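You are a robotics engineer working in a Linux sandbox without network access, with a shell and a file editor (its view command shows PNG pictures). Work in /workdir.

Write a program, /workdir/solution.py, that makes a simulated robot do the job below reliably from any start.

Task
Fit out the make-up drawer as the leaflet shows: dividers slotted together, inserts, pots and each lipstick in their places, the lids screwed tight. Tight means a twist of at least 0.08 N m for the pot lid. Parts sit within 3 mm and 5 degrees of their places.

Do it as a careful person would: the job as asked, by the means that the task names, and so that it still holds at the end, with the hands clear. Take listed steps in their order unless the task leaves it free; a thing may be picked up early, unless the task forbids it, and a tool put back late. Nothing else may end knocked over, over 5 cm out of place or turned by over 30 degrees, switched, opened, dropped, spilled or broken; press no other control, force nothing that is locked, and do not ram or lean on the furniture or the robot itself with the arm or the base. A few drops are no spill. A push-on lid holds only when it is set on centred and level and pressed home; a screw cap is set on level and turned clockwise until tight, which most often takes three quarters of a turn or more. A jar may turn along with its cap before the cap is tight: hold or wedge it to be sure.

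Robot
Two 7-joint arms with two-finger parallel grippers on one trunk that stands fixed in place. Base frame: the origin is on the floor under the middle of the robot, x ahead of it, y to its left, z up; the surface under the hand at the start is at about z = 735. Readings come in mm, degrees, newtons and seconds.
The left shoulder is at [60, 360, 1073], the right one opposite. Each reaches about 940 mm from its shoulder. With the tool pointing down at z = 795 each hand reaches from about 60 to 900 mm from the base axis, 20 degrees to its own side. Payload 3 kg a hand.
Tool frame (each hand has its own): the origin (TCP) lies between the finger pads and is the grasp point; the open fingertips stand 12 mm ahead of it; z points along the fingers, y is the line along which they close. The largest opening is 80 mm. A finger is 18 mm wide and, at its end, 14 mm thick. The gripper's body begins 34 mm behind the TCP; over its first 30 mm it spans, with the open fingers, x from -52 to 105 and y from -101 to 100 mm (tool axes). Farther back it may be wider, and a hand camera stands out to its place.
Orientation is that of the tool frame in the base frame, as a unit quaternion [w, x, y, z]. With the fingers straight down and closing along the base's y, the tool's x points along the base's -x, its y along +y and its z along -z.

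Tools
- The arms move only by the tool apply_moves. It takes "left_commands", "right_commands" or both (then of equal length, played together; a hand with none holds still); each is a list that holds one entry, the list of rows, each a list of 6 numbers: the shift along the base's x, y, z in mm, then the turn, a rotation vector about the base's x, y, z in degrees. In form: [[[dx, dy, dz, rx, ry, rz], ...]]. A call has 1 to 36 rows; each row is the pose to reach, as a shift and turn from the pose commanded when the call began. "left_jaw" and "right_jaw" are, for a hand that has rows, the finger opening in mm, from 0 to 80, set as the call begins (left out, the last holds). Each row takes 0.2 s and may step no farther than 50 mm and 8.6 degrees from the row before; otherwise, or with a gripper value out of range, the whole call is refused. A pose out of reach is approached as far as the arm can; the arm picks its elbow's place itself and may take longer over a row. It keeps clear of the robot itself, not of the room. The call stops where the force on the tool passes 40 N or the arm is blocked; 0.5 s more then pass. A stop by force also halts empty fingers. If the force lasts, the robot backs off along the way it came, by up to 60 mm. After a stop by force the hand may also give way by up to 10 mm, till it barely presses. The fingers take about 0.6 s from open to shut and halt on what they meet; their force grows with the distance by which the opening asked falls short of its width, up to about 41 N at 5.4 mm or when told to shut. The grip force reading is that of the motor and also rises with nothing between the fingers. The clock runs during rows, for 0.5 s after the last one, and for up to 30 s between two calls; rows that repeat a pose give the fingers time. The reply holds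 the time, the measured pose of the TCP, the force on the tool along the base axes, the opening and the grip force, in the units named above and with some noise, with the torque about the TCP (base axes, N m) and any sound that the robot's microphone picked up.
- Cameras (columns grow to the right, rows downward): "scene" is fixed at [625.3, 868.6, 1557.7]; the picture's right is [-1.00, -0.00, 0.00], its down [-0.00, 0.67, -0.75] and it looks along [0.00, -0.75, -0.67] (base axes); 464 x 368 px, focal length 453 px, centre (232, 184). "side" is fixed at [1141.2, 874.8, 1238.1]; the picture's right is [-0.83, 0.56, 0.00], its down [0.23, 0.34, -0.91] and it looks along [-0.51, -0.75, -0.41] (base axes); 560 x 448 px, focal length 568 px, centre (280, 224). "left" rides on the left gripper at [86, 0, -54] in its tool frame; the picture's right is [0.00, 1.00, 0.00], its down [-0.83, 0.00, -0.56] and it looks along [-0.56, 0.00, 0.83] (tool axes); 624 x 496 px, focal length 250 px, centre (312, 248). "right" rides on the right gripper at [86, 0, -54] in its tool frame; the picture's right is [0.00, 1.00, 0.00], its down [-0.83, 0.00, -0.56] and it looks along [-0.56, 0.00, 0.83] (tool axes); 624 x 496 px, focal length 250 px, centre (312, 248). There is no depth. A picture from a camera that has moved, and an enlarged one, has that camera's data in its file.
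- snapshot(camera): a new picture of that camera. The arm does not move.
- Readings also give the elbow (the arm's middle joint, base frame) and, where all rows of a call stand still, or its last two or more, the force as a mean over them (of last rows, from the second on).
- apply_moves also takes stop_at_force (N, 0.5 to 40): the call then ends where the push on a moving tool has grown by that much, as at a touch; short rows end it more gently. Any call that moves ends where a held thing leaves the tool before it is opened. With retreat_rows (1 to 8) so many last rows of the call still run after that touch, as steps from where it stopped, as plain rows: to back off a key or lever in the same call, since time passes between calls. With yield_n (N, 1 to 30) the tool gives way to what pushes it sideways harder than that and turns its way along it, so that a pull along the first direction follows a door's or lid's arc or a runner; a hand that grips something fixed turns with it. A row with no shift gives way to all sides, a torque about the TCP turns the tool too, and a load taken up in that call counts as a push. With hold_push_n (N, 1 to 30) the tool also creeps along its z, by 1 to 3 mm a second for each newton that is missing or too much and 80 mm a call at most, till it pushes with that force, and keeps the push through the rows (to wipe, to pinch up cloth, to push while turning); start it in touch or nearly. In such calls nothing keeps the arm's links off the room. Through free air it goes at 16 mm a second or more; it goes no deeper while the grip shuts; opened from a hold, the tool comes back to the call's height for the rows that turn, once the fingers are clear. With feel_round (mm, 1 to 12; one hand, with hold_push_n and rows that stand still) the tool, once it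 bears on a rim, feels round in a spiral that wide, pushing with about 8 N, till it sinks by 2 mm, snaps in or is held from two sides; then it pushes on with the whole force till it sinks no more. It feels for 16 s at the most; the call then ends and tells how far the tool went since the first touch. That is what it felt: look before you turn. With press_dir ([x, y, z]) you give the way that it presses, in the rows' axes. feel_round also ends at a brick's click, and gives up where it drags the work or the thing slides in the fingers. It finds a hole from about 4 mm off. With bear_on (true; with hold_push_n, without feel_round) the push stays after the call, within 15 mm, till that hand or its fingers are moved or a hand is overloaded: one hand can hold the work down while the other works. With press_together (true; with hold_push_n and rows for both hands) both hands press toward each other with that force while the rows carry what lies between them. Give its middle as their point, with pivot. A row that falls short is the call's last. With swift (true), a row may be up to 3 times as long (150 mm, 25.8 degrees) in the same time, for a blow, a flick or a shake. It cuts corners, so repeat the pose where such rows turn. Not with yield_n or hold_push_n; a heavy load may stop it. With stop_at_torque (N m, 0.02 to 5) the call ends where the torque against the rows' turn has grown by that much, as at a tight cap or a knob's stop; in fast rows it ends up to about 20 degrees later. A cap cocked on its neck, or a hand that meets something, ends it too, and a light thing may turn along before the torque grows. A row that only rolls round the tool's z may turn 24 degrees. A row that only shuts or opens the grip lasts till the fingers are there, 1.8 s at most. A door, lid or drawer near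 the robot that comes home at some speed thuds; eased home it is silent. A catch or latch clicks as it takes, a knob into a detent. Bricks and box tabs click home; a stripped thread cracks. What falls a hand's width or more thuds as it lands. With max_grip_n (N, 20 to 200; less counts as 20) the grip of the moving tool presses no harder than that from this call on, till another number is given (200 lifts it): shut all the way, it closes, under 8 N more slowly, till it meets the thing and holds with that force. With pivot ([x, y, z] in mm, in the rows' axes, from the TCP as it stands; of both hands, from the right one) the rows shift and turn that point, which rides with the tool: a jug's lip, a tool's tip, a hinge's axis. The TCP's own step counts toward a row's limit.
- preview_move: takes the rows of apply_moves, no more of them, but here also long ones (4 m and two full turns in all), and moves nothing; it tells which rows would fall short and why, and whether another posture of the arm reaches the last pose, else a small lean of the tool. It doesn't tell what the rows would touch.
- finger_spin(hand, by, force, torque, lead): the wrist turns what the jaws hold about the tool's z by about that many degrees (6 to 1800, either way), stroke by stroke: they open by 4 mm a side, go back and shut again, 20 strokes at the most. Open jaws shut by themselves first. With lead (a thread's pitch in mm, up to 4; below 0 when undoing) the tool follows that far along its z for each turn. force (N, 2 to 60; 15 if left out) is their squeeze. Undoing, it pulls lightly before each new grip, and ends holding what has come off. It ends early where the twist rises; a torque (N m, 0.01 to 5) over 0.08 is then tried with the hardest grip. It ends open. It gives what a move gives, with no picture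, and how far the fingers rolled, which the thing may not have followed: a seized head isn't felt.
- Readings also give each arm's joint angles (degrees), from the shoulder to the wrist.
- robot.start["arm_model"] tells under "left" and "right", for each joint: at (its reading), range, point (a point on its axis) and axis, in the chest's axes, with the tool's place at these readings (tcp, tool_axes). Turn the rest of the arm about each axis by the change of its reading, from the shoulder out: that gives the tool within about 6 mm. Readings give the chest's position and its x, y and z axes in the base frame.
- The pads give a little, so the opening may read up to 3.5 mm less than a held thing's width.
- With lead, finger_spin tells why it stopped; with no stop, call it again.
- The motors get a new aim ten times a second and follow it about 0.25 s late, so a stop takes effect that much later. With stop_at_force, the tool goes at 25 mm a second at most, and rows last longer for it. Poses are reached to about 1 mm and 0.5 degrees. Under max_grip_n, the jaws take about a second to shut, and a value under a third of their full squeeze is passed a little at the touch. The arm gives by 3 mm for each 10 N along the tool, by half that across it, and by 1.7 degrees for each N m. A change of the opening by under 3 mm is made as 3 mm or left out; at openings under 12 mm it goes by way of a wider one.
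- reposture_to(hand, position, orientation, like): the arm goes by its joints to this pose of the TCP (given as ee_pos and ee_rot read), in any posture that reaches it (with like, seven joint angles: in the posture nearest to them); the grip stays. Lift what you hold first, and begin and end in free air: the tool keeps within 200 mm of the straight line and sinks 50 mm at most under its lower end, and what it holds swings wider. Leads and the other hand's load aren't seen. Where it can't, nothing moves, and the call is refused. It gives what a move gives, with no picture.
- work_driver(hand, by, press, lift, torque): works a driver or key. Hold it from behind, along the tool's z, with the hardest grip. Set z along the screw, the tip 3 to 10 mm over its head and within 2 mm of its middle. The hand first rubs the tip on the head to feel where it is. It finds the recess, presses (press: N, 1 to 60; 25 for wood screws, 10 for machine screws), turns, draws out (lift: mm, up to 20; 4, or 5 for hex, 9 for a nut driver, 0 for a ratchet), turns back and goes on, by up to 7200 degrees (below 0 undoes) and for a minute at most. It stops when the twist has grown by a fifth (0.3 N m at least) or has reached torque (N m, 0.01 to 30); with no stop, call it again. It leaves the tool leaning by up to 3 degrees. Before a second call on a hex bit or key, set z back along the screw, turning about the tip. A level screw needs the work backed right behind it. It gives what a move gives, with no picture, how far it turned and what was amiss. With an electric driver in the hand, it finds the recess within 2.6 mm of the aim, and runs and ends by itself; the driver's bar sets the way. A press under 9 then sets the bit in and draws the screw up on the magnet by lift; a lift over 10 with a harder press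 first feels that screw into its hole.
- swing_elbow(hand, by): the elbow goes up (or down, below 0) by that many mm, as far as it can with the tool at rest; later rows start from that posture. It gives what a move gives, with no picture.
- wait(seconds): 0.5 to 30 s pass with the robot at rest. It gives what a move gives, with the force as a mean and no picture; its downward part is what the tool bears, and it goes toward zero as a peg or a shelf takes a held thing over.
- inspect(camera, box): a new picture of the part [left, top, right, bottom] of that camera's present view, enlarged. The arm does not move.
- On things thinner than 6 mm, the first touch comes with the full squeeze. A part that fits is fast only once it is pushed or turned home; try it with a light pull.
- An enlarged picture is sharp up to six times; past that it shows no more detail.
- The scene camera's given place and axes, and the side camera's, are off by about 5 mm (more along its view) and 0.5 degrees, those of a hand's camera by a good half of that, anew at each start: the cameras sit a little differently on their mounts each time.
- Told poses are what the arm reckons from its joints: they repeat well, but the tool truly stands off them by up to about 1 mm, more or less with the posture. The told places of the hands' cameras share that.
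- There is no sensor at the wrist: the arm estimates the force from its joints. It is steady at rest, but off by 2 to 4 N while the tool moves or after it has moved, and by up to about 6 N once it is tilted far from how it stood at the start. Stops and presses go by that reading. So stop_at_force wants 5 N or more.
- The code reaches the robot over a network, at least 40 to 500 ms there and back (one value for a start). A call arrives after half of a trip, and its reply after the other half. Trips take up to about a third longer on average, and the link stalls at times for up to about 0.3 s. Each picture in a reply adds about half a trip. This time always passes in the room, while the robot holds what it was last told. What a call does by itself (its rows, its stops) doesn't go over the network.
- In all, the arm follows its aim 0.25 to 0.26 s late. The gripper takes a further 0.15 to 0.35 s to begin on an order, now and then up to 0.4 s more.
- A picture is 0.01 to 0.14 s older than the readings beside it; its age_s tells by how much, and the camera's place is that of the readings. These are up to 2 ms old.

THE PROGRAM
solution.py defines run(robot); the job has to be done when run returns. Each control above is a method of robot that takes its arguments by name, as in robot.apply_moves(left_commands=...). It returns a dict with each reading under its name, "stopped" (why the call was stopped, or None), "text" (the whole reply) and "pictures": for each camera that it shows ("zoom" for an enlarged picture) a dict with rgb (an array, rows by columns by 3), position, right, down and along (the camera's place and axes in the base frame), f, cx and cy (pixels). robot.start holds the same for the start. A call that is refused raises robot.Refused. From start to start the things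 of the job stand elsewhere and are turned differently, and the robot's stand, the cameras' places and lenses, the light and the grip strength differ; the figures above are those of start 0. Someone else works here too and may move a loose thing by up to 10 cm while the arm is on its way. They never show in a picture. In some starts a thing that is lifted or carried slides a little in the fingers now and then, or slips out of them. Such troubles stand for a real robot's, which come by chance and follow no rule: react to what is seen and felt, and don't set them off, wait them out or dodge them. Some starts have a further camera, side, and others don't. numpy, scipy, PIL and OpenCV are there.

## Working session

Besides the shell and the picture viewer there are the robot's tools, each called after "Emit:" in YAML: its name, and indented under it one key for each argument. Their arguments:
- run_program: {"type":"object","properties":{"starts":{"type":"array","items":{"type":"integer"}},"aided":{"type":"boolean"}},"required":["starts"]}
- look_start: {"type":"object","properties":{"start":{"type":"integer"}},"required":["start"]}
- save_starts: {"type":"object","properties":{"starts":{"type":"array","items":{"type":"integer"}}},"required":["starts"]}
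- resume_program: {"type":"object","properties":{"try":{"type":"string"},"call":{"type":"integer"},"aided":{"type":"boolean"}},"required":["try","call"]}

Start 0 reads:
time: 0.0
left_ee_pos: [482.9, 207.0, 1085.1]
left_ee_rot: [0.0, 0.0, 1.0, 0.0]
left_wrist_force: [0.0, 0.0, 0.0]
left_moment: [0.0, 0.0, 0.0]
left_gripper_width: 80.0
left_grip_force: 0.1
left_joint angles: [10.6, -17.7, 8.7, 135.4, 3.0, 62.1, 17.5]
left_elbow: [40.0, 351.2, 1399.2]
right_ee_pos: [501.9, -240.0, 1053.3]
right_ee_rot: [0.001, 0.001, 1.0, 0.0]
right_wrist_force: [0.0, 0.0, 0.0]
right_moment: [0.0, 0.0, 0.0]
right_gripper_width: 80.0
right_grip_force: 0.0
right_joint angles: [8.3, -14.3, 6.6, 137.1, 2.0, 57.1, 13.7]
right_elbow: [60.0, -350.0, 1399.0]
chest position: [-0.1, -0.1, 1072.9]
chest axes: [[1.0, 0.0, 0.0], [0.0, 1.0, 0.0], [0.0, 0.0, 1.0]]
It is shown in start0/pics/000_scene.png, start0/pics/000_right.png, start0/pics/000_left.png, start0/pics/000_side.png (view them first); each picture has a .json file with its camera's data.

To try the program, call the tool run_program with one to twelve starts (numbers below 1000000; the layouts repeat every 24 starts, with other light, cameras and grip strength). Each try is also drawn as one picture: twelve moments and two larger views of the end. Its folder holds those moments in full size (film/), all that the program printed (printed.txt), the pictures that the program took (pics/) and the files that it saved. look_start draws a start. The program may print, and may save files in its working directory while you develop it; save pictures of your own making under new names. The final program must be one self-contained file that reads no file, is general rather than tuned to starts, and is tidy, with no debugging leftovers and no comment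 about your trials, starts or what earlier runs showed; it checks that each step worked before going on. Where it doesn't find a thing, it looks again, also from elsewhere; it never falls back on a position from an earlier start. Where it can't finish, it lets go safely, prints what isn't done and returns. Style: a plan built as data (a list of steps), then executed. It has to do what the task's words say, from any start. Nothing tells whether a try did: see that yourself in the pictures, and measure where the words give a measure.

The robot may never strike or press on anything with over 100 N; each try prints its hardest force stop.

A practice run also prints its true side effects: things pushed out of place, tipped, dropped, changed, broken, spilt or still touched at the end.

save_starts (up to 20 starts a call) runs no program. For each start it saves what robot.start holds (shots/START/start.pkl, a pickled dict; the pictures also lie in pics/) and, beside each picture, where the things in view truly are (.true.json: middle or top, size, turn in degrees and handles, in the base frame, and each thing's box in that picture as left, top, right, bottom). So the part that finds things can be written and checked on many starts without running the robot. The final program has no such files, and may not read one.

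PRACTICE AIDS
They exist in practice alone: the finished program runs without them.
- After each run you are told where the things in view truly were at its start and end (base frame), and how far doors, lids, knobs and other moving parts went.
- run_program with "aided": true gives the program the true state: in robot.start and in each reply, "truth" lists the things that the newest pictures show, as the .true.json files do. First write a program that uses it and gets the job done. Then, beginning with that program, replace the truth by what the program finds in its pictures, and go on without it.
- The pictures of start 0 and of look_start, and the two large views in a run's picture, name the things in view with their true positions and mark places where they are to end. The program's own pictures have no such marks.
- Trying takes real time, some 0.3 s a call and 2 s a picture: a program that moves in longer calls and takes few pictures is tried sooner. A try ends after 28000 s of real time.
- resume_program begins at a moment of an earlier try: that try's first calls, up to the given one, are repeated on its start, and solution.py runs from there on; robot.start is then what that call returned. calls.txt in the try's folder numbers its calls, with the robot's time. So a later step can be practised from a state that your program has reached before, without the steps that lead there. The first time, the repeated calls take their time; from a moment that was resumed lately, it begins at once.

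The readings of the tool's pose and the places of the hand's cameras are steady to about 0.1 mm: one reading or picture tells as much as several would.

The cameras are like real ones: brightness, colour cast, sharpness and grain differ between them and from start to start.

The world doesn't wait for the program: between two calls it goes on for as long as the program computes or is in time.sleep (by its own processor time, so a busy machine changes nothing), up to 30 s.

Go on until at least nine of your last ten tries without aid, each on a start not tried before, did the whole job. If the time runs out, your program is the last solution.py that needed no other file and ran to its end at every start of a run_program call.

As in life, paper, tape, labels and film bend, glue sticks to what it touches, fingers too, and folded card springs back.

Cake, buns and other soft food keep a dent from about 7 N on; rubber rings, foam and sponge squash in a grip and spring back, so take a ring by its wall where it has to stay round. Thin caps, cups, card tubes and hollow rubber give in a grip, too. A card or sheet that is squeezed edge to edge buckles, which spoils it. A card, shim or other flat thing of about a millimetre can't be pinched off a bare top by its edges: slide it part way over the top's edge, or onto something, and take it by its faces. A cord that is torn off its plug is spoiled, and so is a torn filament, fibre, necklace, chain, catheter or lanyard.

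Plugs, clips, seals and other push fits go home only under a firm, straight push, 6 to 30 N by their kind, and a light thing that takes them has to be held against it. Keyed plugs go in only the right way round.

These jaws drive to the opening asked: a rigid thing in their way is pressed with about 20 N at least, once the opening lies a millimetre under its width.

```bash
cd /workdir; ls -laR . | head -50; cat start0/pics/*.json; nproc; free -g; python3 -c "import sys, cv2, scipy, numpy; print(sys.version, cv2.__version__, scipy.__version__, numpy.__version__)"
```

```text
.:
total 16
drwxr-xr-x  4 agent agent 4096 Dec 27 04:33 .
drwxr-xr-x 22 root  root  4096 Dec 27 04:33 ..
drwxr-xr-x  2 agent agent 4096 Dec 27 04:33 pics
drwxr-xr-x  3 agent agent 4096 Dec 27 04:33 start0

./pics:
total 8
drwxr-xr-x 2 agent agent 4096 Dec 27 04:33 .
drwxr-xr-x 4 agent agent 4096 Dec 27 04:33 ..

./start0:
total 12
drwxr-xr-x 3 agent agent 4096 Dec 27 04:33 .
drwxr-xr-x 4 agent agent 4096 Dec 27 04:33 ..
drwxr-xr-x 2 agent agent 4096 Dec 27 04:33 pics

./start0/pics:
total 1656
drwxr-xr-x 2 agent agent   4096 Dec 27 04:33 .
drwxr-xr-x 3 agent agent   4096 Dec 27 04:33 ..
-rw-r--r-- 1 agent agent    193 Jan  1  1970 000_left.json
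-rw-r--r-- 1 agent agent 511320 Jan  1  1970 000_left.png
-rw-r--r-- 1 agent agent    196 Jan  1  1970 000_right.json
-rw-r--r-- 1 agent agent 395269 Jan  1  1970 000_right.png
-rw-r--r-- 1 agent agent    193 Jan  1  1970 000_scene.json
-rw-r--r-- 1 agent agent 327144 Jan  1  1970 000_scene.png
-rw-r--r-- 1 agent agent    196 Jan  1  1970 000_side.json
-rw-r--r-- 1 agent agent 433057 Jan  1  1970 000_side.png
{"position": [396.9, 207.1, 1139.1], "right": [0.0005, 1.0, -0.0024], "down": [0.8265, 0.001, 0.5628], "along": [0.5628, -0.0023, -0.8265], "f": 250.0, "cx": 312.0, "cy": 248.0, "age_s": 0.055}{"position": [416.4, -240.9, 1106.9], "right": [0.0028, 1.0, -0.0008], "down": [0.8259, -0.0018, 0.5638], "along": [0.5638, -0.0023, -0.8259], "f": 250.0, "cx": 312.0, "cy": 248.0, "age_s": 0.041}{"position": [625.3, 868.6, 1557.7], "right": [-1.0, -0.001, 0.0], "down": [-0.0006, 0.6653, -0.7466], "along": [0.0007, -0.7466, -0.6653], "f": 452.9, "cx": 232.0, "cy": 184.0, "age_s": 0.058}{"position": [1141.2, 874.8, 1238.1], "right": [-0.8263, 0.5632, 0.0], "down": [0.2324, 0.3409, -0.9109], "along": [-0.513, -0.7527, -0.4126], "f": 567.7, "cx": 280.0, "cy": 224.0, "age_s": 0.049}2
               total        used        free      shared  buff/cache   available
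Mem:               3           0           3           0           0           3
Swap:              0           0           0
3.13.15 (main, Aug  5 2026, 12:25:43) [GCC 15.3.0] 4.12.0 1.16.1 2.3.5
```

View /workdir/start0/pics/000_scene.png

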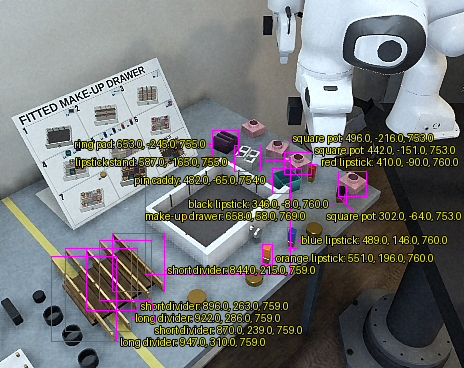

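View /workdir/start0/pics/000_right.png

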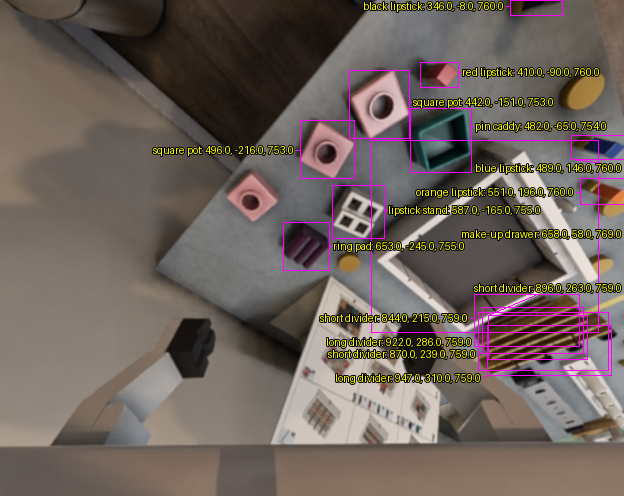

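View /workdir/start0/pics/000_left.png

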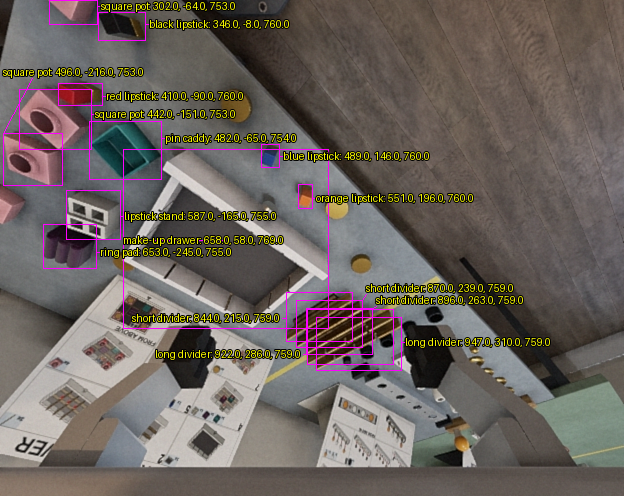

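View /workdir/start0/pics/000_side.png

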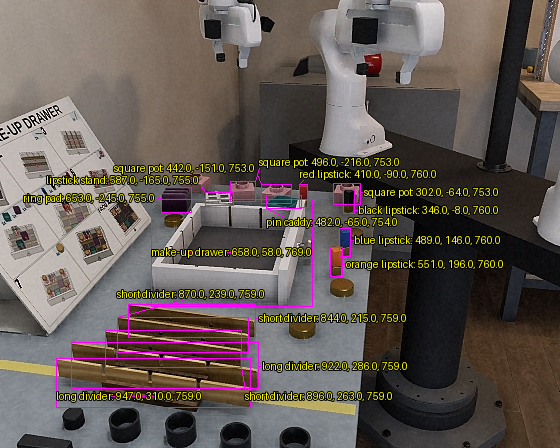

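Emit:
save_starts:
  starts: [0,1,2,3,4,5,6,7,8,9,10,11,12,13,14,15,16,17,18,19]

```text
shots/0: start.pkl, pics/000_scene.true.json, pics/000_right.true.json, pics/000_left.true.json, pics/000_side.true.json
shots/1: start.pkl, pics/000_scene.true.json, pics/000_right.true.json, pics/000_left.true.json, pics/000_side.true.json
shots/2: start.pkl, pics/000_scene.true.json, pics/000_right.true.json, pics/000_left.true.json, pics/000_side.true.json
shots/3: start.pkl, pics/000_scene.true.json, pics/000_right.true.json, pics/000_left.true.json, pics/000_side.true.json
shots/4: start.pkl, pics/000_scene.true.json, pics/000_right.true.json, pics/000_left.true.json, pics/000_side.true.json
shots/5: start.pkl, pics/000_scene.true.json, pics/000_right.true.json, pics/000_left.true.json, pics/000_side.true.json
shots/6: start.pkl, pics/000_scene.true.json, pics/000_right.true.json, pics/000_left.true.json, pics/000_side.true.json
shots/7: start.pkl, pics/000_scene.true.json, pics/000_right.true.json, pics/000_left.true.json, pics/000_side.true.json
shots/8: start.pkl, pics/000_scene.true.json, pics/000_right.true.json, pics/000_left.true.json, pics/000_side.true.json
shots/9: start.pkl, pics/000_scene.true.json, pics/000_right.true.json, pics/000_left.true.json, pics/000_side.true.json
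shots/10: start.pkl, pics/000_scene.true.json, pics/000_right.true.json, pics/000_left.true.json, pics/000_side.true.json
shots/11: start.pkl, pics/000_scene.true.json, pics/000_right.true.json, pics/000_left.true.json, pics/000_side.true.json
shots/12: start.pkl, pics/000_scene.true.json, pics/000_right.true.json, pics/000_left.true.json, pics/000_side.true.json
shots/13: start.pkl, pics/000_scene.true.json, pics/000_right.true.json, pics/000_left.true.json, pics/000_side.true.json
shots/14: start.pkl, pics/000_scene.true.json, pics/000_right.true.json, pics/000_left.true.json, pics/000_side.true.json
shots/15: start.pkl, pics/000_scene.true.json, pics/000_right.true.json, pics/000_left.true.json, pics/000_side.true.json
shots/16: start.pkl, pics/000_scene.true.json, pics/000_right.true.json, pics/000_left.true.json, pics/000_side.true.json
shots/17: start.pkl, pics/000_scene.true.json, pics/000_right.true.json, pics/000_left.true.json, pics/000_side.true.json
shots/18: start.pkl, pics/000_scene.true.json, pics/000_right.true.json, pics/000_left.true.json, pics/000_side.true.json
shots/19: start.pkl, pics/000_scene.true.json, pics/000_right.true.json, pics/000_left.true.json, pics/000_side.true.json
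```

Emit:
save_starts:
  starts: [20,21,22,23]

```text
shots/20: start.pkl, pics/000_scene.true.json, pics/000_right.true.json, pics/000_left.true.json, pics/000_side.true.json
shots/21: start.pkl, pics/000_scene.true.json, pics/000_right.true.json, pics/000_left.true.json, pics/000_side.true.json
shots/22: start.pkl, pics/000_scene.true.json, pics/000_right.true.json, pics/000_left.true.json, pics/000_side.true.json
shots/23: start.pkl, pics/000_scene.true.json, pics/000_right.true.json, pics/000_left.true.json, pics/000_side.true.json
```

```bash
cd /workdir; ls -la shots/0 shots/0/pics; cat shots/0/pics/000_scene.true.json; echo; python3 -c "
import pickle
d=pickle.load(open('shots/0/start.pkl','rb'))
for k,v in d.items():
    if k=='pictures':
        for c,p in v.items(): print(c,{a:(b.shape if a=='rgb' else b) for a,b in p.items()})
    else: print(k,v)
"
```

```text
shots/0:
total 3068
drwxr-xr-x  3 agent agent    4096 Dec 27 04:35 .
drwxr-xr-x 26 agent agent    4096 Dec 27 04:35 ..
drwxr-xr-x  2 agent agent    4096 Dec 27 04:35 pics
-rw-r--r--  1 agent agent 3126921 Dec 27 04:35 start.pkl

shots/0/pics:
total 1640
drwxr-xr-x 2 agent agent   4096 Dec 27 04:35 .
drwxr-xr-x 3 agent agent   4096 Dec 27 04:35 ..
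-rw-r--r-- 1 agent agent    193 Jan  1  1970 000_left.json
-rw-r--r-- 1 agent agent 503618 Jan  1  1970 000_left.png
-rw-r--r-- 1 agent agent   2749 Jan  1  1970 000_left.true.json
-rw-r--r-- 1 agent agent    196 Jan  1  1970 000_right.json
-rw-r--r-- 1 agent agent 378608 Jan  1  1970 000_right.png
-rw-r--r-- 1 agent agent   2734 Jan  1  1970 000_right.true.json
-rw-r--r-- 1 agent agent    193 Jan  1  1970 000_scene.json
-rw-r--r-- 1 agent agent 318494 Jan  1  1970 000_scene.png
-rw-r--r-- 1 agent agent   2765 Jan  1  1970 000_scene.true.json
-rw-r--r-- 1 agent agent    196 Jan  1  1970 000_side.json
-rw-r--r-- 1 agent agent 430857 Jan  1  1970 000_side.png
-rw-r--r-- 1 agent agent   2767 Jan  1  1970 000_side.true.json
{"time_s": 0.0, "things": [{"name": "make-up drawer", "centre": [658.0, 58.0, 769.0], "size": [296.0, 254.0, 68.0], "yaw": -132.0, "tilt": 0, "foot_top_z": [735.0, 803.0], "box": [145, 157, 290, 274]}, {"name": "long divider", "centre": [947.0, 310.0, 759.0], "size": [259.0, 4.0, 28.0], "yaw": -47.0, "tilt": 0, "foot_top_z": [745.0, 773.0], "box": [51, 256, 116, 341]}, {"name": "long divider", "centre": [922.0, 286.0, 759.0], "size": [259.0, 4.0, 28.0], "yaw": -47.0, "tilt": 0, "foot_top_z": [745.0, 773.0], "box": [65, 248, 131, 331]}, {"name": "short divider", "centre": [896.0, 263.0, 759.0], "size": [195.0, 4.0, 28.0], "yaw": -47.0, "tilt": 0, "foot_top_z": [745.0, 773.0], "box": [86, 248, 137, 310]}, {"name": "short divider", "centre": [870.0, 239.0, 759.0], "size": [195.0, 4.0, 28.0], "yaw": -47.0, "tilt": 0, "foot_top_z": [745.0, 773.0], "box": [99, 240, 151, 300]}, {"name": "short divider", "centre": [844.0, 215.0, 759.0], "size": [195.0, 4.0, 28.0], "yaw": -47.0, "tilt": 0, "foot_top_z": [745.0, 773.0], "box": [112, 233, 164, 291]}, {"name": "lipstick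 stand", "centre": [587.0, -165.0, 755.0], "size": [57.0, 57.0, 40.0], "yaw": -116.0, "tilt": 0, "foot_top_z": [735.0, 775.0], "box": [234, 145, 260, 171]}, {"name": "ring pad", "centre": [653.0, -245.0, 755.0], "size": [57.0, 57.0, 40.0], "yaw": 143.0, "tilt": 0, "foot_top_z": [735.0, 774.0], "box": [212, 130, 238, 155]}, {"name": "pin caddy", "centre": [482.0, -65.0, 754.0], "size": [57.0, 57.0, 38.0], "yaw": 116.0, "tilt": 0, "foot_top_z": [735.0, 773.0], "box": [272, 168, 301, 193]}, {"name": "red lipstick", "centre": [410.0, -90.0, 760.0], "size": [17.0, 17.0, 50.0], "yaw": 60.0, "tilt": 0, "foot_top_z": [735.0, 785.0], "box": [307, 164, 317, 183]}, {"name": "orange lipstick", "centre": [551.0, 196.0, 760.0], "size": [17.0, 17.0, 50.0], "yaw": 70.0, "tilt": 0, "foot_top_z": [735.0, 785.0], "box": [262, 244, 272, 264]}, {"name": "black lipstick", "centre": [346.0, -8.0, 760.0], "size": [17.0, 17.0, 50.0], "yaw": -85.0, "tilt": 0, "foot_top_z": [735.0, 785.0], "box": [335, 185, 346, 203]}, {"name": "blue lipstick", "centre": [489.0, 146.0, 760.0], "size": [17.0, 17.0, 50.0], "yaw": -112.0, "tilt": 0, "foot_top_z": [735.0, 785.0], "box": [287, 227, 297, 248]}, {"name": "square pot", "centre": [302.0, -64.0, 753.0], "size": [55.0, 55.0, 36.0], "yaw": 133.0, "tilt": 0, "foot_top_z": [735.0, 771.0], "box": [338, 171, 366, 196]}, {"name": "square pot", "centre": [442.0, -151.0, 753.0], "size": [55.0, 55.0, 36.0], "yaw": -148.0, "tilt": 0, "foot_top_z": [735.0, 771.0], "box": [284, 152, 311, 174]}, {"name": "square pot", "centre": [496.0, -216.0, 753.0], "size": [55.0, 55.0, 36.0], "yaw": 152.0, "tilt": 0, "foot_top_z": [735.0, 771.0], "box": [265, 139, 289, 160]}]}
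stopped None
text time: 0.0
left_ee_pos: [482.9, 207.0, 1085.1]
left_ee_rot: [0.0, 0.0, 1.0, 0.0]
left_wrist_force: [0.0, 0.0, 0.0]
left_moment: [0.0, 0.0, 0.0]
left_gripper_width: 80.0
left_grip_force: 0.1
left_joint angles: [10.6, -17.7, 8.7, 135.4, 3.0, 62.1, 17.5]
left_elbow: [40.0, 351.2, 1399.2]
right_ee_pos: [501.9, -240.0, 1053.3]
right_ee_rot: [0.001, 0.001, 1.0, 0.0]
right_wrist_force: [0.0, 0.0, 0.0]
right_moment: [0.0, 0.0, 0.0]
right_gripper_width: 80.0
right_grip_force: 0.0
right_joint angles: [8.3, -14.3, 6.6, 137.1, 2.0, 57.1, 13.7]
right_elbow: [60.0, -350.0, 1399.0]
chest position: [-0.1, -0.1, 1072.9]
chest axes: [[1.0, 0.0, 0.0], [0.0, 1.0, 0.0], [0.0, 0.0, 1.0]]
time 0.0
left_ee_pos [482.9, 207.0, 1085.1]
left_ee_rot [0.0, 0.0, 1.0, 0.0]
left_wrist_force [0.0, 0.0, 0.0]
left_moment [0.0, 0.0, 0.0]
left_gripper_width 80.0
left_grip_force 0.1
left_joint angles [10.6, -17.7, 8.7, 135.4, 3.0, 62.1, 17.5]
left_elbow [40.0, 351.2, 1399.2]
right_ee_pos [501.9, -240.0, 1053.3]
right_ee_rot [0.001, 0.001, 1.0, 0.0]
right_wrist_force [0.0, 0.0, 0.0]
right_moment [0.0, 0.0, 0.0]
right_gripper_width 80.0
right_grip_force 0.0
right_joint angles [8.3, -14.3, 6.6, 137.1, 2.0, 57.1, 13.7]
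right_elbow [60.0, -350.0, 1399.0]
chest position [-0.1, -0.1, 1072.9]
chest axes [[1.0, 0.0, 0.0], [0.0, 1.0, 0.0], [0.0, 0.0, 1.0]]
scene {'position': array([ 625.3,  868.6, 1557.7]), 'right': array([-1.   , -0.001,  0.   ]), 'down': array([-6.000e-04,  6.653e-01, -7.466e-01]), 'along': array([ 7.000e-04, -7.466e-01, -6.653e-01]), 'f': 452.9, 'cx': 232.0, 'cy': 184.0, 'age_s': 0.058, 'rgb': (368, 464, 3)}
right {'position': array([ 416.4, -240.9, 1106.9]), 'right': array([ 2.8e-03,  1.0e+00, -8.0e-04]), 'down': array([ 0.8259, -0.0018,  0.5638]), 'along': array([ 0.5638, -0.0023, -0.8259]), 'f': 250.0, 'cx': 312.0, 'cy': 248.0, 'age_s': 0.041, 'rgb': (496, 624, 3)}
left {'position': array([ 396.9,  207.1, 1139.1]), 'right': array([ 5.0e-04,  1.0e+00, -2.4e-03]), 'down': array([0.8265, 0.001 , 0.5628]), 'along': array([ 0.5628, -0.0023, -0.8265]), 'f': 250.0, 'cx': 312.0, 'cy': 248.0, 'age_s': 0.055, 'rgb': (496, 624, 3)}
side {'position': array([1141.2,  874.8, 1238.1]), 'right': array([-0.8263,  0.5632,  0.    ]), 'down': array([ 0.2324,  0.3409, -0.9109]), 'along': array([-0.513 , -0.7527, -0.4126]), 'f': 567.7, 'cx': 280.0, 'cy': 224.0, 'age_s': 0.049, 'rgb': (448, 560, 3)}
arm_model {'left': {'at': [10.56, -17.67, 8.72, 135.39, 3.03, 62.13, 17.51], 'range': [[-164.0, 164.0], [-99.0, 99.0], [-164.0, 164.0], [6.0, 174.0], [-164.0, 164.0], [-33.0, 179.0], [-209.0, 119.0]], 'point': [[60.0, 360.0, 0.0], [60.0, 360.0, 0.0], [-34.3, 377.6, 301.1], [39.8, 351.0, 325.8], [399.0, 233.4, 219.1], [399.0, 233.4, 219.1], [482.9, 206.9, 112.1]], 'axis': [[0.0, 0.0, -1.0], [0.1833, 0.9831, 0.0], [0.2984, -0.0557, -0.9528], [0.3232, 0.9452, 0.046], [-0.8432, 0.2656, 0.4675], [0.3, 0.9539, -0.0008], [0.0002, 0.0007, 1.0]], 'slides': [False, False, False, False, False, False, False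], 'tcp': [482.9, 206.9, 12.1], 'tool_axes': [[-1.0, -0.0008, 0.0002], [-0.0008, 1.0, -0.0007], [-0.0002, -0.0007, -1.0]]}, 'right': {'at': [8.32, -14.29, 6.59, 137.09, 1.97, 57.06, 13.73], 'range': [[-164.0, 164.0], [-99.0, 99.0], [-164.0, 164.0], [6.0, 174.0], [-164.0, 164.0], [-33.0, 179.0], [-209.0, 119.0]], 'point': [[60.0, -360.0, 0.0], [60.0, -360.0, 0.0], [-17.2, -371.3, 306.2], [60.1, -350.4, 326.5], [416.3, -261.0, 187.2], [416.3, -261.0, 187.2], [501.9, -240.2, 80.3]], 'axis': [[0.0, 0.0, 1.0], [-0.1447, 0.9895, 0.0], [-0.2442, -0.0357, 0.9691], [-0.2538, 0.9668, -0.0283], [0.816, 0.1983, -0.5429], [-0.2358, 0.9718, 0.0005], [0.0009, 0.0008, -1.0]], 'slides': [False, False, False, False, False, False, False], 'tcp': [502.0, -240.1, -19.7], 'tool_axes': [[-1.0, 0.0016, -0.0009], [0.0016, 1.0, 0.0008], [0.0009, 0.0008, -1.0]]}}
```

```bash
cd /workdir; mkdir -p tmp; cat > mont.py <<'E'
import sys, cv2, numpy as np
def montage(paths, cols, out, scale=1.0):
    ims=[cv2.imread(p) if isinstance(p,str) else p for p in paths]
    ims=[i for i in ims if i is not None]
    h=max(i.shape[0] for i in ims); w=max(i.shape[1] for i in ims)
    rows=(len(ims)+cols-1)//cols
    M=np.zeros((rows*h,cols*w,3),np.uint8)
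    for k,i in enumerate(ims):
        M[(k//cols)*h:(k//cols)*h+i.shape[0],(k%cols)*w:(k%cols)*w+i.shape[1]]=i
    if scale!=1: M=cv2.resize(M,None,fx=scale,fy=scale,interpolation=cv2.INTER_AREA if scale<1 else cv2.INTER_CUBIC)
    cv2.imwrite(out,M)
if __name__=='__main__':
    montage(sys.argv[4:],int(sys.argv[2]),sys.argv[1],float(sys.argv[3]))
E
python3 mont.py tmp/a.png 4 1 $(for i in 0 1 2 3 4 5 6 7 8 9 10 11; do echo shots/$i/pics/000_scene.png; done)
python3 mont.py tmp/b.png 4 1 $(for i in 12 13 14 15 16 17 18 19 20 21 22 23; do echo shots/$i/pics/000_scene.png; done)
python3 - <<'E'
import json,glob,pickle
for s in range(24):
    T={}
    for f in glob.glob(f'shots/{s}/pics/*.true.json'):
        for t in json.load(open(f))['things']:
            T[(t['name'],tuple(t['centre']))]=t
    d=pickle.load(open(f'shots/{s}/start.pkl','rb'))
    print('---',s,d['left_ee_pos'],d['right_ee_pos'],d['chest position'],d['scene']['position'], 'side' in d)
    print('; '.join(f"{t['name']} {[int(x) for x in t['centre']]} {[int(x) for x in t['size']]} {int(t['yaw'])}" for t in T.values()))
E
```

```text
Traceback (most recent call last):
  File "<stdin>", line 8, in <module>
KeyError: 'scene'
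```

View /workdir/tmp/a.png

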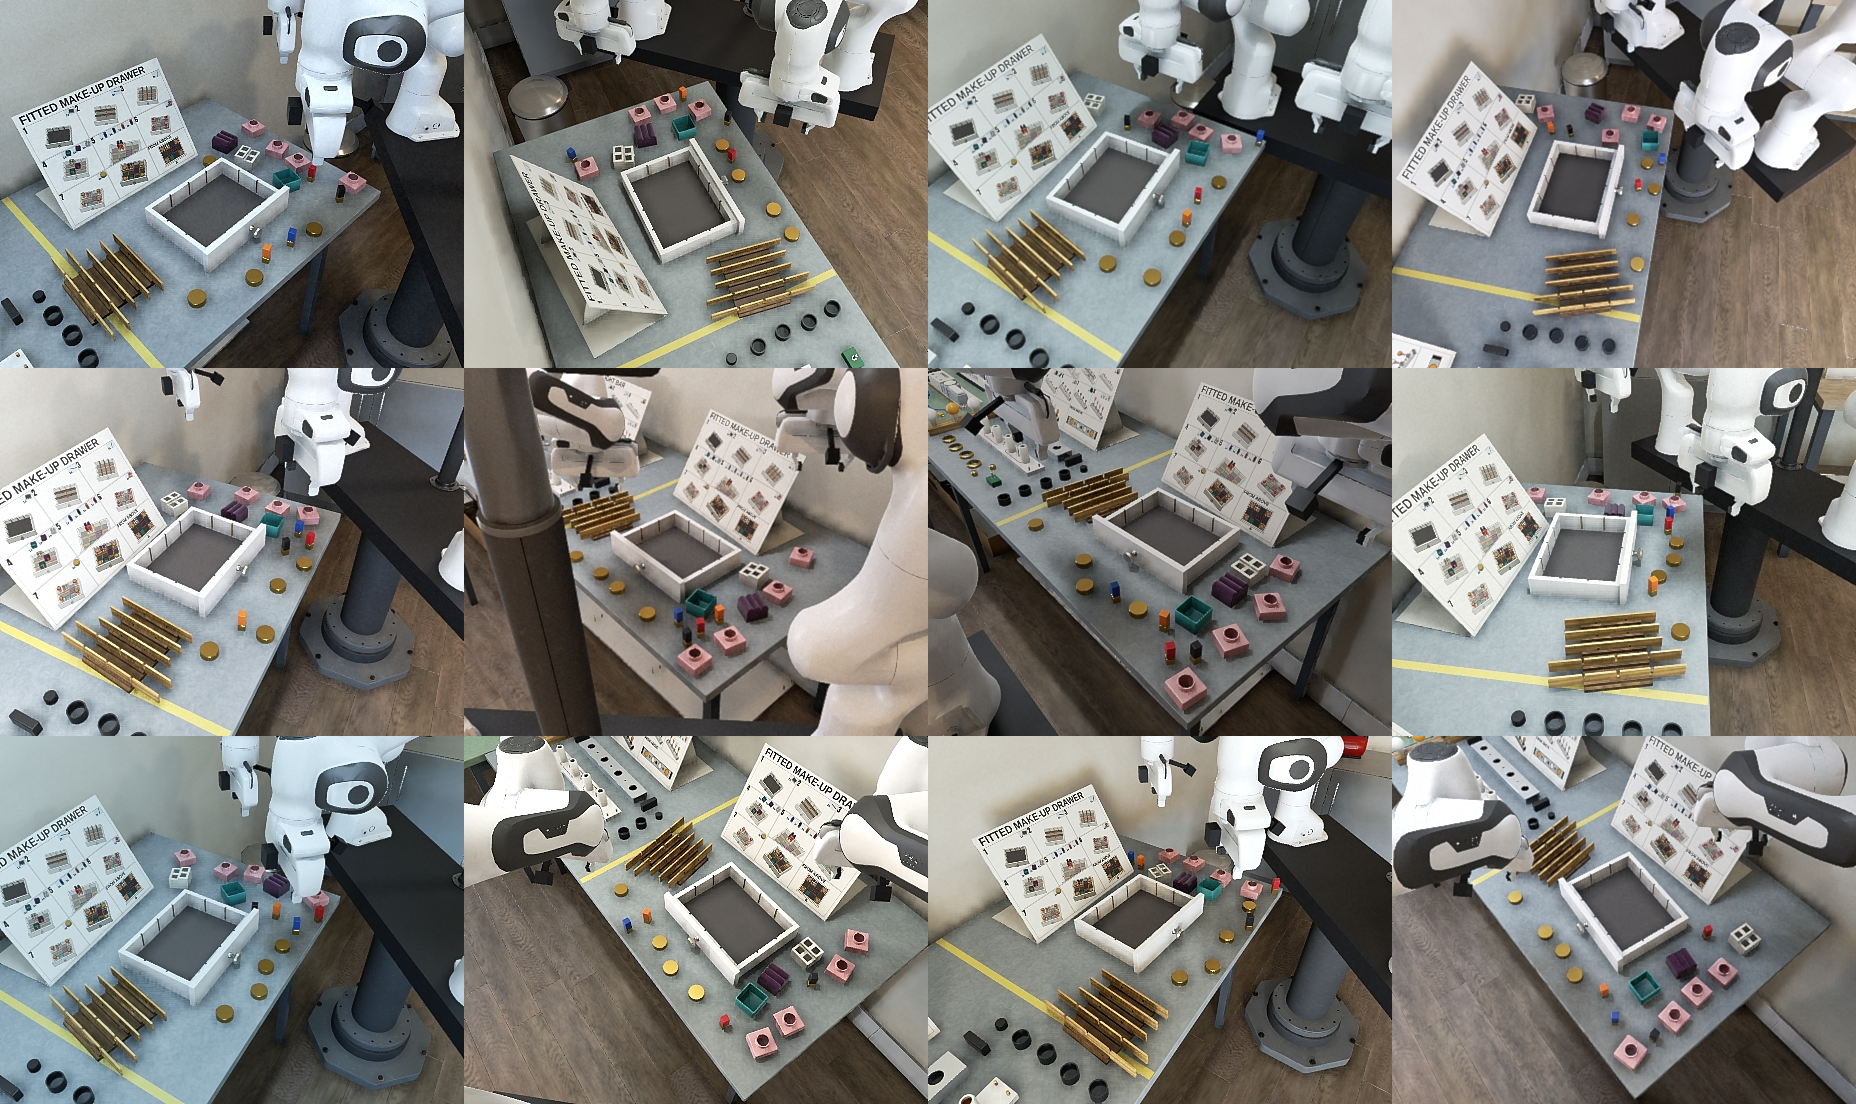

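View /workdir/tmp/b.png

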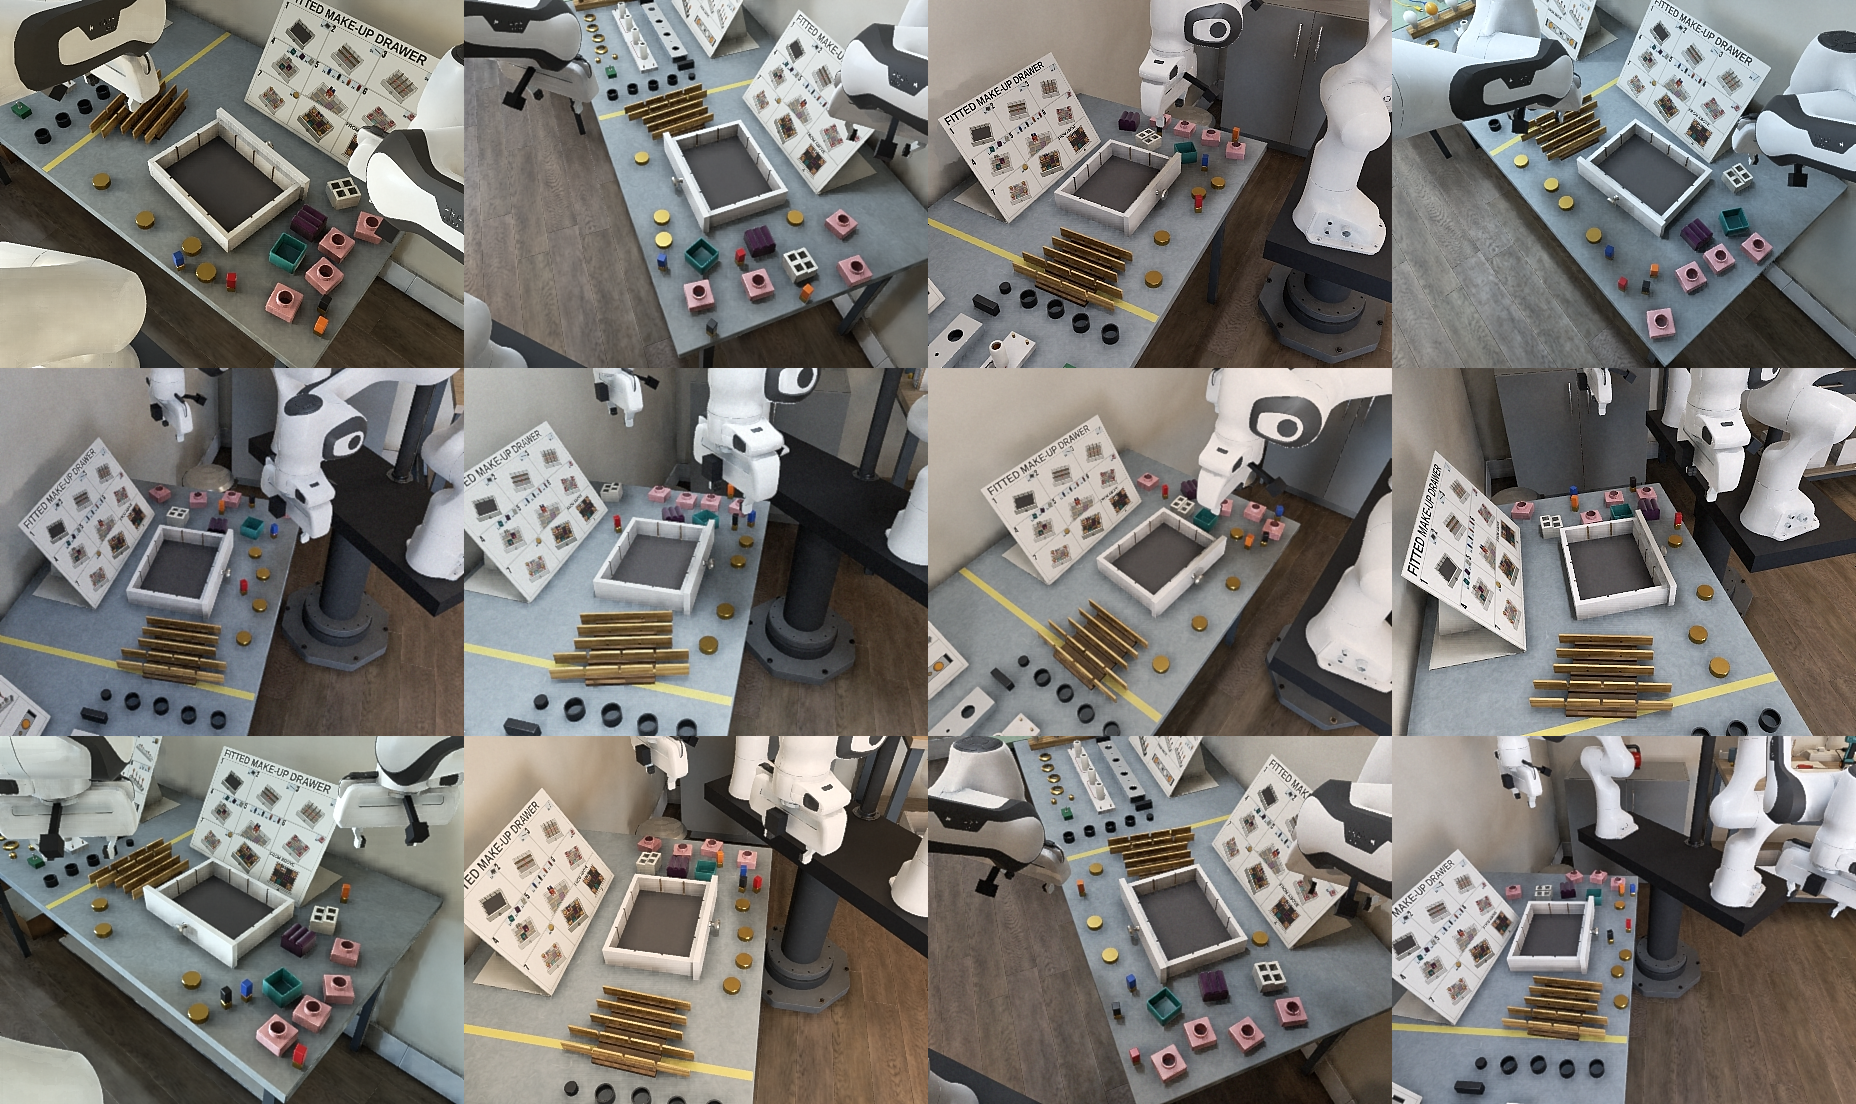

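```bash
cd /workdir; python3 - <<'E'
import json,glob,pickle
for s in range(24):
    T={}
    for f in glob.glob(f'shots/{s}/pics/*.true.json'):
        for t in json.load(open(f))['things']:
            T[(t['name'],tuple(t['centre']))]=t
    d=pickle.load(open(f'shots/{s}/start.pkl','rb'))
    print('---',s,d['left_ee_pos'],d['right_ee_pos'],d['chest position'],d['pictures']['scene']['position'], 'side' in d['pictures'], d['pictures']['left']['f'],d['pictures']['left']['rgb'].shape)
    print('; '.join(f"{t['name'][:9]} {int(t['centre'][0])},{int(t['centre'][1])} {int(t['yaw'])}"+(f" {t['size']} {t['foot_top_z']}" if 'drawer' in t['name'] else '') for t in T.values()))
E
```

```text
--- 0 [482.9, 207.0, 1085.1] [501.9, -240.0, 1053.3] [-0.1, -0.1, 1072.9] [ 625.3  868.6 1557.7] True 250.0 (496, 624, 3)
make-up d 658,58 -132 [296.0, 254.0, 68.0] [735.0, 803.0]; long divi 947,310 -47; long divi 922,286 -47; short div 896,263 -47; short div 870,239 -47; short div 844,215 -47; lipstick  587,-165 -116; ring pad 653,-245 143; pin caddy 482,-65 116; red lipst 410,-90 60; orange li 551,196 70; black lip 346,-8 -85; blue lips 489,146 -112; square po 302,-64 133; square po 442,-151 -148; square po 496,-216 152
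--- 1 [628.9, 265.3, 1084.7] [498.1, -247.9, 1011.4] [0.1, -0.0, 1073.0] [1355.4  341.2 1893.1] True 250.0 (496, 624, 3)
make-up d 691,53 -134 [296.0, 254.0, 68.0] [735.0, 803.0]; long divi 896,332 -53; long divi 868,311 -53; short div 840,290 -53; short div 812,269 -53; short div 784,248 -53; lipstick  615,-161 -153; ring pad 520,-136 -145; pin caddy 453,-40 -137; red lipst 510,127 -113; orange li 332,-90 151; black lip 378,72 82; blue lips 663,-301 72; square po 365,-24 50; square po 379,-132 -134; square po 450,-185 -133
--- 2 [484.2, -30.6, 1088.7] [408.9, -461.8, 1002.4] [-0.1, -0.1, 1073.0] [1149.6   -6.8 1609.6] True 250.0 (496, 624, 3)
make-up d 559,-492 -176 [296.0, 254.0, 68.0] [735.0, 803.0]; long divi 901,-555 -100; long divi 867,-549 -100; short div 832,-543 -100; short div 798,-536 -100; short div 763,-530 -100; lipstick  324,-757 103; ring pad 329,-494 82; pin caddy 345,-379 -167; red lipst 486,-302 -73; orange li 564,-292 84; black lip 344,-616 115; blue lips 204,-254 -83; square po 255,-318 122; square po 264,-411 174; square po 236,-486 179
--- 3 [470.7, 380.3, 1079.2] [407.9, -48.9, 1070.7] [0.1, 0.0, 1073.0] [ 909.5  705.  1735.5] True 250.0 (496, 624, 3)
make-up d 671,132 -135 [296.0, 254.0, 68.0] [735.0, 803.0]; long divi 852,446 -27; long divi 836,415 -27; short div 820,384 -27; short div 804,353 -27; short div 789,322 -27; lipstick  659,-288 -39; ring pad 476,-107 -63; pin caddy 390,99 -126; red lipst 528,224 -14; orange li 641,-128 -98; black lip 593,-81 -99; blue lips 407,187 -126; square po 324,47 -53; square po 491,10 -125; square po 371,-40 -139
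--- 4 [501.8, 251.4, 1046.6] [618.9, -201.4, 1017.5] [-0.2, -0.0, 1073.0] [ 856.1  868.  1464.8] True 250.0 (496, 624, 3)
make-up d 668,105 -139 [296.0, 254.0, 68.0] [735.0, 803.0]; long divi 931,347 -52; long divi 904,326 -52; short div 876,305 -52; short div 848,284 -52; short div 820,262 -52; lipstick  682,-152 -151; ring pad 530,-53 -147; pin caddy 451,33 -133; red lipst 385,135 -154; orange li 646,329 60; black lip 455,134 -91; blue lips 390,80 118; square po 332,19 -104; square po 403,-36 -145; square po 463,-134 120
--- 5 [624.0, 160.3, 991.3] [559.5, -346.0, 1094.0] [0.1, 0.1, 1073.1] [-431.9 -124.5 1585. ] True 250.0 (496, 624, 3)
make-up d 671,-9 -135 [296.0, 254.0, 68.0] [735.0, 803.0]; long divi 915,269 -54; long divi 887,249 -54; short div 858,228 -54; short div 830,207 -54; short div 802,186 -54; lipstick  598,-229 144; ring pad 474,-221 23; pin caddy 477,-96 150; red lipst 391,-98 14; orange li 436,-140 119; black lip 359,-69 -145; blue lips 423,-45 123; square po 305,-89 -43; square po 367,-165 32; square po 538,-286 -38
--- 6 [371.1, 559.7, 1057.1] [537.1, 24.2, 1095.6] [-0.1, 0.1, 1073.0] [  55.2 -191.5 1443. ] True 250.0 (496, 624, 3)
make-up d 622,460 -84 [296.0, 254.0, 68.0] [735.0, 803.0]; long divi 613,801 -7; long divi 609,766 -7; short div 604,731 -7; short div 600,697 -7; short div 596,662 -7; lipstick  690,246 -90; ring pad 615,233 -86; pin caddy 504,232 -82; red lipst 401,189 63; orange li 444,254 -158; black lip 438,158 79; blue lips 418,384 73; square po 377,121 174; square po 515,141 70; square po 766,200 -164
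--- 7 [553.9, 265.4, 995.4] [505.4, -189.0, 1052.1] [0.0, 0.1, 1073.0] [1131.9  713.6 1423.4] True 250.0 (496, 624, 3)
make-up d 692,17 -134 [296.0, 254.0, 68.0] [735.0, 803.0]; long divi 858,346 -31; long divi 841,316 -31; short div 823,285 -31; short div 805,255 -31; short div 787,225 -31; lipstick  651,-242 -38; ring pad 534,-104 -133; pin caddy 467,-49 -135; red lipst 455,42 161; orange li 649,202 -96; black lip 294,-87 -59; blue lips 410,0 84; square po 352,-44 -103; square po 409,-118 177; square po 664,-344 140
--- 8 [499.7, 201.2, 1026.3] [493.5, -177.7, 1000.6] [-0.2, 0.1, 1073.0] [ 768.5  837.4 1541.1] True 250.0 (496, 624, 3)
make-up d 671,62 -135 [296.0, 254.0, 68.0] [735.0, 803.0]; long divi 944,258 -57; long divi 914,239 -57; short div 885,220 -57; short div 855,201 -57; short div 826,182 -57; lipstick  664,-223 69; ring pad 397,-117 -58; pin caddy 530,-111 -171; red lipst 330,38 -164; orange li 436,-3 -135; black lip 493,-19 68; blue lips 405,66 -18; square po 307,-38 -166; square po 522,-229 37; square po 441,-193 -124
--- 9 [579.6, 384.2, 1025.0] [576.8, -199.7, 1093.1] [0.2, -0.2, 1073.0] [  46.3   33.  1695.3] True 250.0 (496, 624, 3)
make-up d 657,39 -135 [296.0, 254.0, 68.0] [735.0, 803.0]; long divi 909,283 -32; long divi 891,253 -32; short div 873,223 -32; short div 854,193 -32; short div 836,164 -32; lipstick  591,-173 -135; ring pad 509,-93 -124; pin caddy 444,-42 56; red lipst 379,16 -147; orange li 641,253 169; black lip 515,-186 98; blue lips 604,298 44; square po 346,-73 26; square po 405,-131 122; square po 648,-304 -97
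--- 10 [527.0, 189.8, 1018.6] [594.0, -215.3, 1000.2] [0.1, 0.0, 1073.1] [ 807.6  827.7 1435.9] True 250.0 (496, 624, 3)
make-up d 687,43 -139 [296.0, 254.0, 68.0] [735.0, 803.0]; long divi 864,377 -50; long divi 837,354 -50; short div 810,332 -50; short div 783,309 -50; short div 756,287 -50; lipstick  597,-172 104; ring pad 529,-110 -135; pin caddy 464,-63 -140; red lipst 263,-30 166; orange li 646,-247 -139; black lip 406,115 172; blue lips 674,-281 -126; square po 335,-41 -129; square po 408,-122 -136; square po 469,-222 -53
--- 11 [569.3, 365.3, 1023.9] [663.8, -137.9, 1084.9] [0.0, 0.0, 1073.0] [  72.8   33.4 1666.1] True 250.0 (496, 624, 3)
make-up d 687,112 -141 [296.0, 254.0, 68.0] [735.0, 803.0]; long divi 911,383 -34; long divi 891,354 -34; short div 872,325 -34; short div 852,296 -34; short div 833,266 -34; lipstick  629,-222 -49; ring pad 544,-61 -146; pin caddy 469,26 -139; red lipst 637,-126 115; orange li 448,121 27; black lip 353,-5 -128; blue lips 383,87 -174; square po 313,45 148; square po 404,-48 -129; square po 471,-99 -132
--- 12 [349.8, 544.2, 1099.0] [479.8, 73.2, 1035.3] [0.1, 0.1, 1072.9] [  13.    28.  1621.3] True 250.0 (496, 624, 3)
make-up d 543,454 80 [296.0, 254.0, 68.0] [735.0, 803.0]; long divi 567,836 11; long divi 574,801 11; short div 580,767 11; short div 587,733 11; short div 594,698 11; lipstick  665,230 143; ring pad 552,246 -90; pin caddy 463,238 -85; red lipst 337,285 -148; orange li 371,103 -83; black lip 412,120 -177; blue lips 308,396 -113; square po 373,184 -80; square po 468,154 -99; square po 544,172 -92
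--- 13 [515.8, 441.5, 1056.8] [627.4, -157.0, 1083.9] [0.0, -0.1, 1073.0] [  25.1  -80.6 1606.3] True 250.0 (496, 624, 3)
make-up d 713,164 -135 [296.0, 254.0, 68.0] [735.0, 803.0]; long divi 925,429 -40; long divi 902,402 -40; short div 880,376 -40; short div 858,349 -40; short div 835,322 -40; lipstick  539,-104 47; ring pad 561,-3 -139; pin caddy 470,104 159; red lipst 500,23 -40; orange li 475,-136 155; black lip 326,18 78; blue lips 416,175 95; square po 383,72 -142; square po 459,-34 -139; square po 578,-219 -136
--- 14 [417.2, 510.2, 1042.4] [484.9, 29.1, 1068.5] [-0.0, -0.1, 1073.1] [  -4.9 1391.5 1616.9] True 250.0 (496, 624, 3)
make-up d 564,485 -90 [296.0, 254.0, 68.0] [735.0, 803.0]; long divi 508,848 2; long divi 509,813 2; short div 510,778 2; short div 511,743 2; short div 512,708 2; lipstick  610,261 -108; ring pad 718,191 -76; pin caddy 484,267 -141; red lipst 354,467 36; orange li 382,121 -177; black lip 607,196 -62; blue lips 410,294 107; square po 359,180 -74; square po 450,152 -72; square po 543,143 -87
--- 15 [647.9, 263.4, 1025.1] [578.5, -238.3, 1009.9] [0.1, 0.1, 1073.1] [  80.3   33.8 1648.8] True 250.0 (496, 624, 3)
make-up d 689,32 -128 [296.0, 254.0, 68.0] [735.0, 803.0]; long divi 902,310 -52; long divi 874,288 -52; short div 846,267 -52; short div 819,245 -52; short div 791,224 -52; lipstick  705,-227 -146; ring pad 529,-114 -138; pin caddy 570,-209 -163; red lipst 383,59 155; orange li 421,-12 -3; black lip 380,6 82; blue lips 459,98 67; square po 306,-30 102; square po 418,-98 -149; square po 469,-167 -146
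--- 16 [569.4, 321.2, 1071.2] [608.8, -197.4, 1057.3] [0.2, -0.1, 1072.9] [1106.9  967.4 1773.5] True 250.0 (496, 624, 3)
make-up d 704,47 -133 [296.0, 254.0, 68.0] [735.0, 803.0]; long divi 893,328 -40; long divi 871,301 -40; short div 848,274 -40; short div 826,248 -40; short div 803,221 -40; lipstick  621,-184 -45; ring pad 539,-69 -130; pin caddy 446,-16 122; red lipst 603,189 -94; orange li 481,-147 -40; black lip 378,-127 -4; blue lips 400,36 -83; square po 305,-48 -126; square po 521,-235 60; square po 424,-182 -138
--- 17 [632.6, 280.1, 1035.2] [646.2, -172.6, 1048.6] [0.0, 0.1, 1073.1] [1044.7  820.9 1411.6] True 250.0 (496, 624, 3)
make-up d 670,76 -134 [296.0, 254.0, 68.0] [735.0, 803.0]; long divi 900,326 -30; long divi 882,295 -30; short div 865,265 -30; short div 848,235 -30; short div 831,204 -30; lipstick  641,-328 55; ring pad 547,-98 -107; pin caddy 478,-30 8; red lipst 702,-139 173; orange li 319,-128 -53; black lip 413,23 44; blue lips 364,34 -78; square po 342,-45 -155; square po 401,-118 44; square po 460,-165 -137
--- 18 [380.5, 404.4, 1061.8] [595.9, 28.3, 1046.1] [-0.2, -0.1, 1073.0] [ 115.5 1001.7 1601.3] True 250.0 (496, 624, 3)
make-up d 535,414 -95 [296.0, 254.0, 68.0] [735.0, 803.0]; long divi 516,789 -3; long divi 514,754 -3; short div 512,719 -3; short div 510,684 -3; short div 508,649 -3; lipstick  618,204 -87; ring pad 645,109 146; pin caddy 530,207 -91; red lipst 705,177 57; orange li 376,216 -88; black lip 345,178 30; blue lips 360,52 129; square po 346,114 -171; square po 427,77 -85; square po 520,116 -68
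--- 19 [382.1, 541.7, 1035.4] [483.1, 46.3, 1009.4] [-0.0, -0.1, 1072.9] [ 695.3 1147.2 1443.6] True 250.0 (496, 624, 3)
make-up d 526,443 -90 [296.0, 254.0, 68.0] [735.0, 803.0]; long divi 645,798 -16; long divi 635,764 -16; short div 625,730 -16; short div 616,697 -16; short div 606,663 -16; lipstick  669,249 -89; ring pad 381,241 85; pin caddy 465,246 -90; red lipst 319,321 172; orange li 589,163 -27; black lip 391,104 100; blue lips 584,112 122; square po 363,159 -92; square po 466,154 -96; square po 554,239 -87
--- 20 [492.8, 342.6, 1049.6] [545.2, -186.1, 1020.6] [-0.1, -0.0, 1072.9] [-102.7  138.6 1413.8] True 250.0 (496, 624, 3)
make-up d 688,121 -137 [296.0, 254.0, 68.0] [735.0, 803.0]; long divi 923,358 -45; long divi 898,334 -45; short div 873,309 -45; short div 848,284 -45; short div 824,259 -45; lipstick  636,-132 157; ring pad 572,-59 -46; pin caddy 438,-1 -55; red lipst 279,-5 -34; orange li 724,-206 -18; black lip 414,112 -59; blue lips 428,71 -51; square po 333,24 -138; square po 375,-48 -39; square po 431,-113 82
--- 21 [516.3, 257.4, 1051.1] [547.4, -152.7, 1026.8] [0.1, -0.0, 1073.0] [1037.2  693.  1519.1] True 250.0 (496, 624, 3)
make-up d 670,59 -135 [296.0, 254.0, 68.0] [735.0, 803.0]; long divi 937,313 -48; long divi 911,290 -48; short div 885,266 -48; short div 859,243 -48; short div 833,219 -48; lipstick  587,-184 38; ring pad 529,-117 -134; pin caddy 476,-53 -135; red lipst 397,78 5; orange li 413,-71 162; black lip 428,54 -65; blue lips 399,19 141; square po 338,-35 -135; square po 390,-140 -147; square po 537,-267 27
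--- 22 [473.7, 373.8, 994.5] [592.8, -185.3, 1070.0] [-0.1, -0.0, 1072.9] [  45.4  -99.  1586. ] True 250.0 (496, 624, 3)
make-up d 671,132 -135 [296.0, 254.0, 68.0] [735.0, 803.0]; long divi 941,325 -53; long divi 913,304 -53; short div 885,283 -53; short div 857,261 -53; short div 829,240 -53; lipstick  603,-127 35; ring pad 529,-17 -148; pin caddy 438,64 -117; red lipst 311,74 -132; orange li 670,407 36; black lip 386,154 35; blue lips 459,154 57; square po 328,8 -128; square po 413,-28 -139; square po 449,-118 -125
--- 23 [311.9, 695.9, 1026.5] [576.7, -144.5, 1096.9] [-0.0, -0.1, 1072.9] [1049.3  871.7 1495.3] True 250.0 (496, 624, 3)
make-up d 674,134 -132 [296.0, 254.0, 68.0] [735.0, 803.0]; long divi 872,412 -49; long divi 846,389 -49; short div 820,366 -49; short div 794,343 -49; short div 767,320 -49; lipstick  593,-97 142; ring pad 511,-60 -120; pin caddy 464,43 -41; red lipst 481,253 -48; orange li 365,83 76; black lip 561,255 -20; blue lips 333,111 63; square po 336,29 -133; square po 363,-60 28; square po 437,-123 175
```

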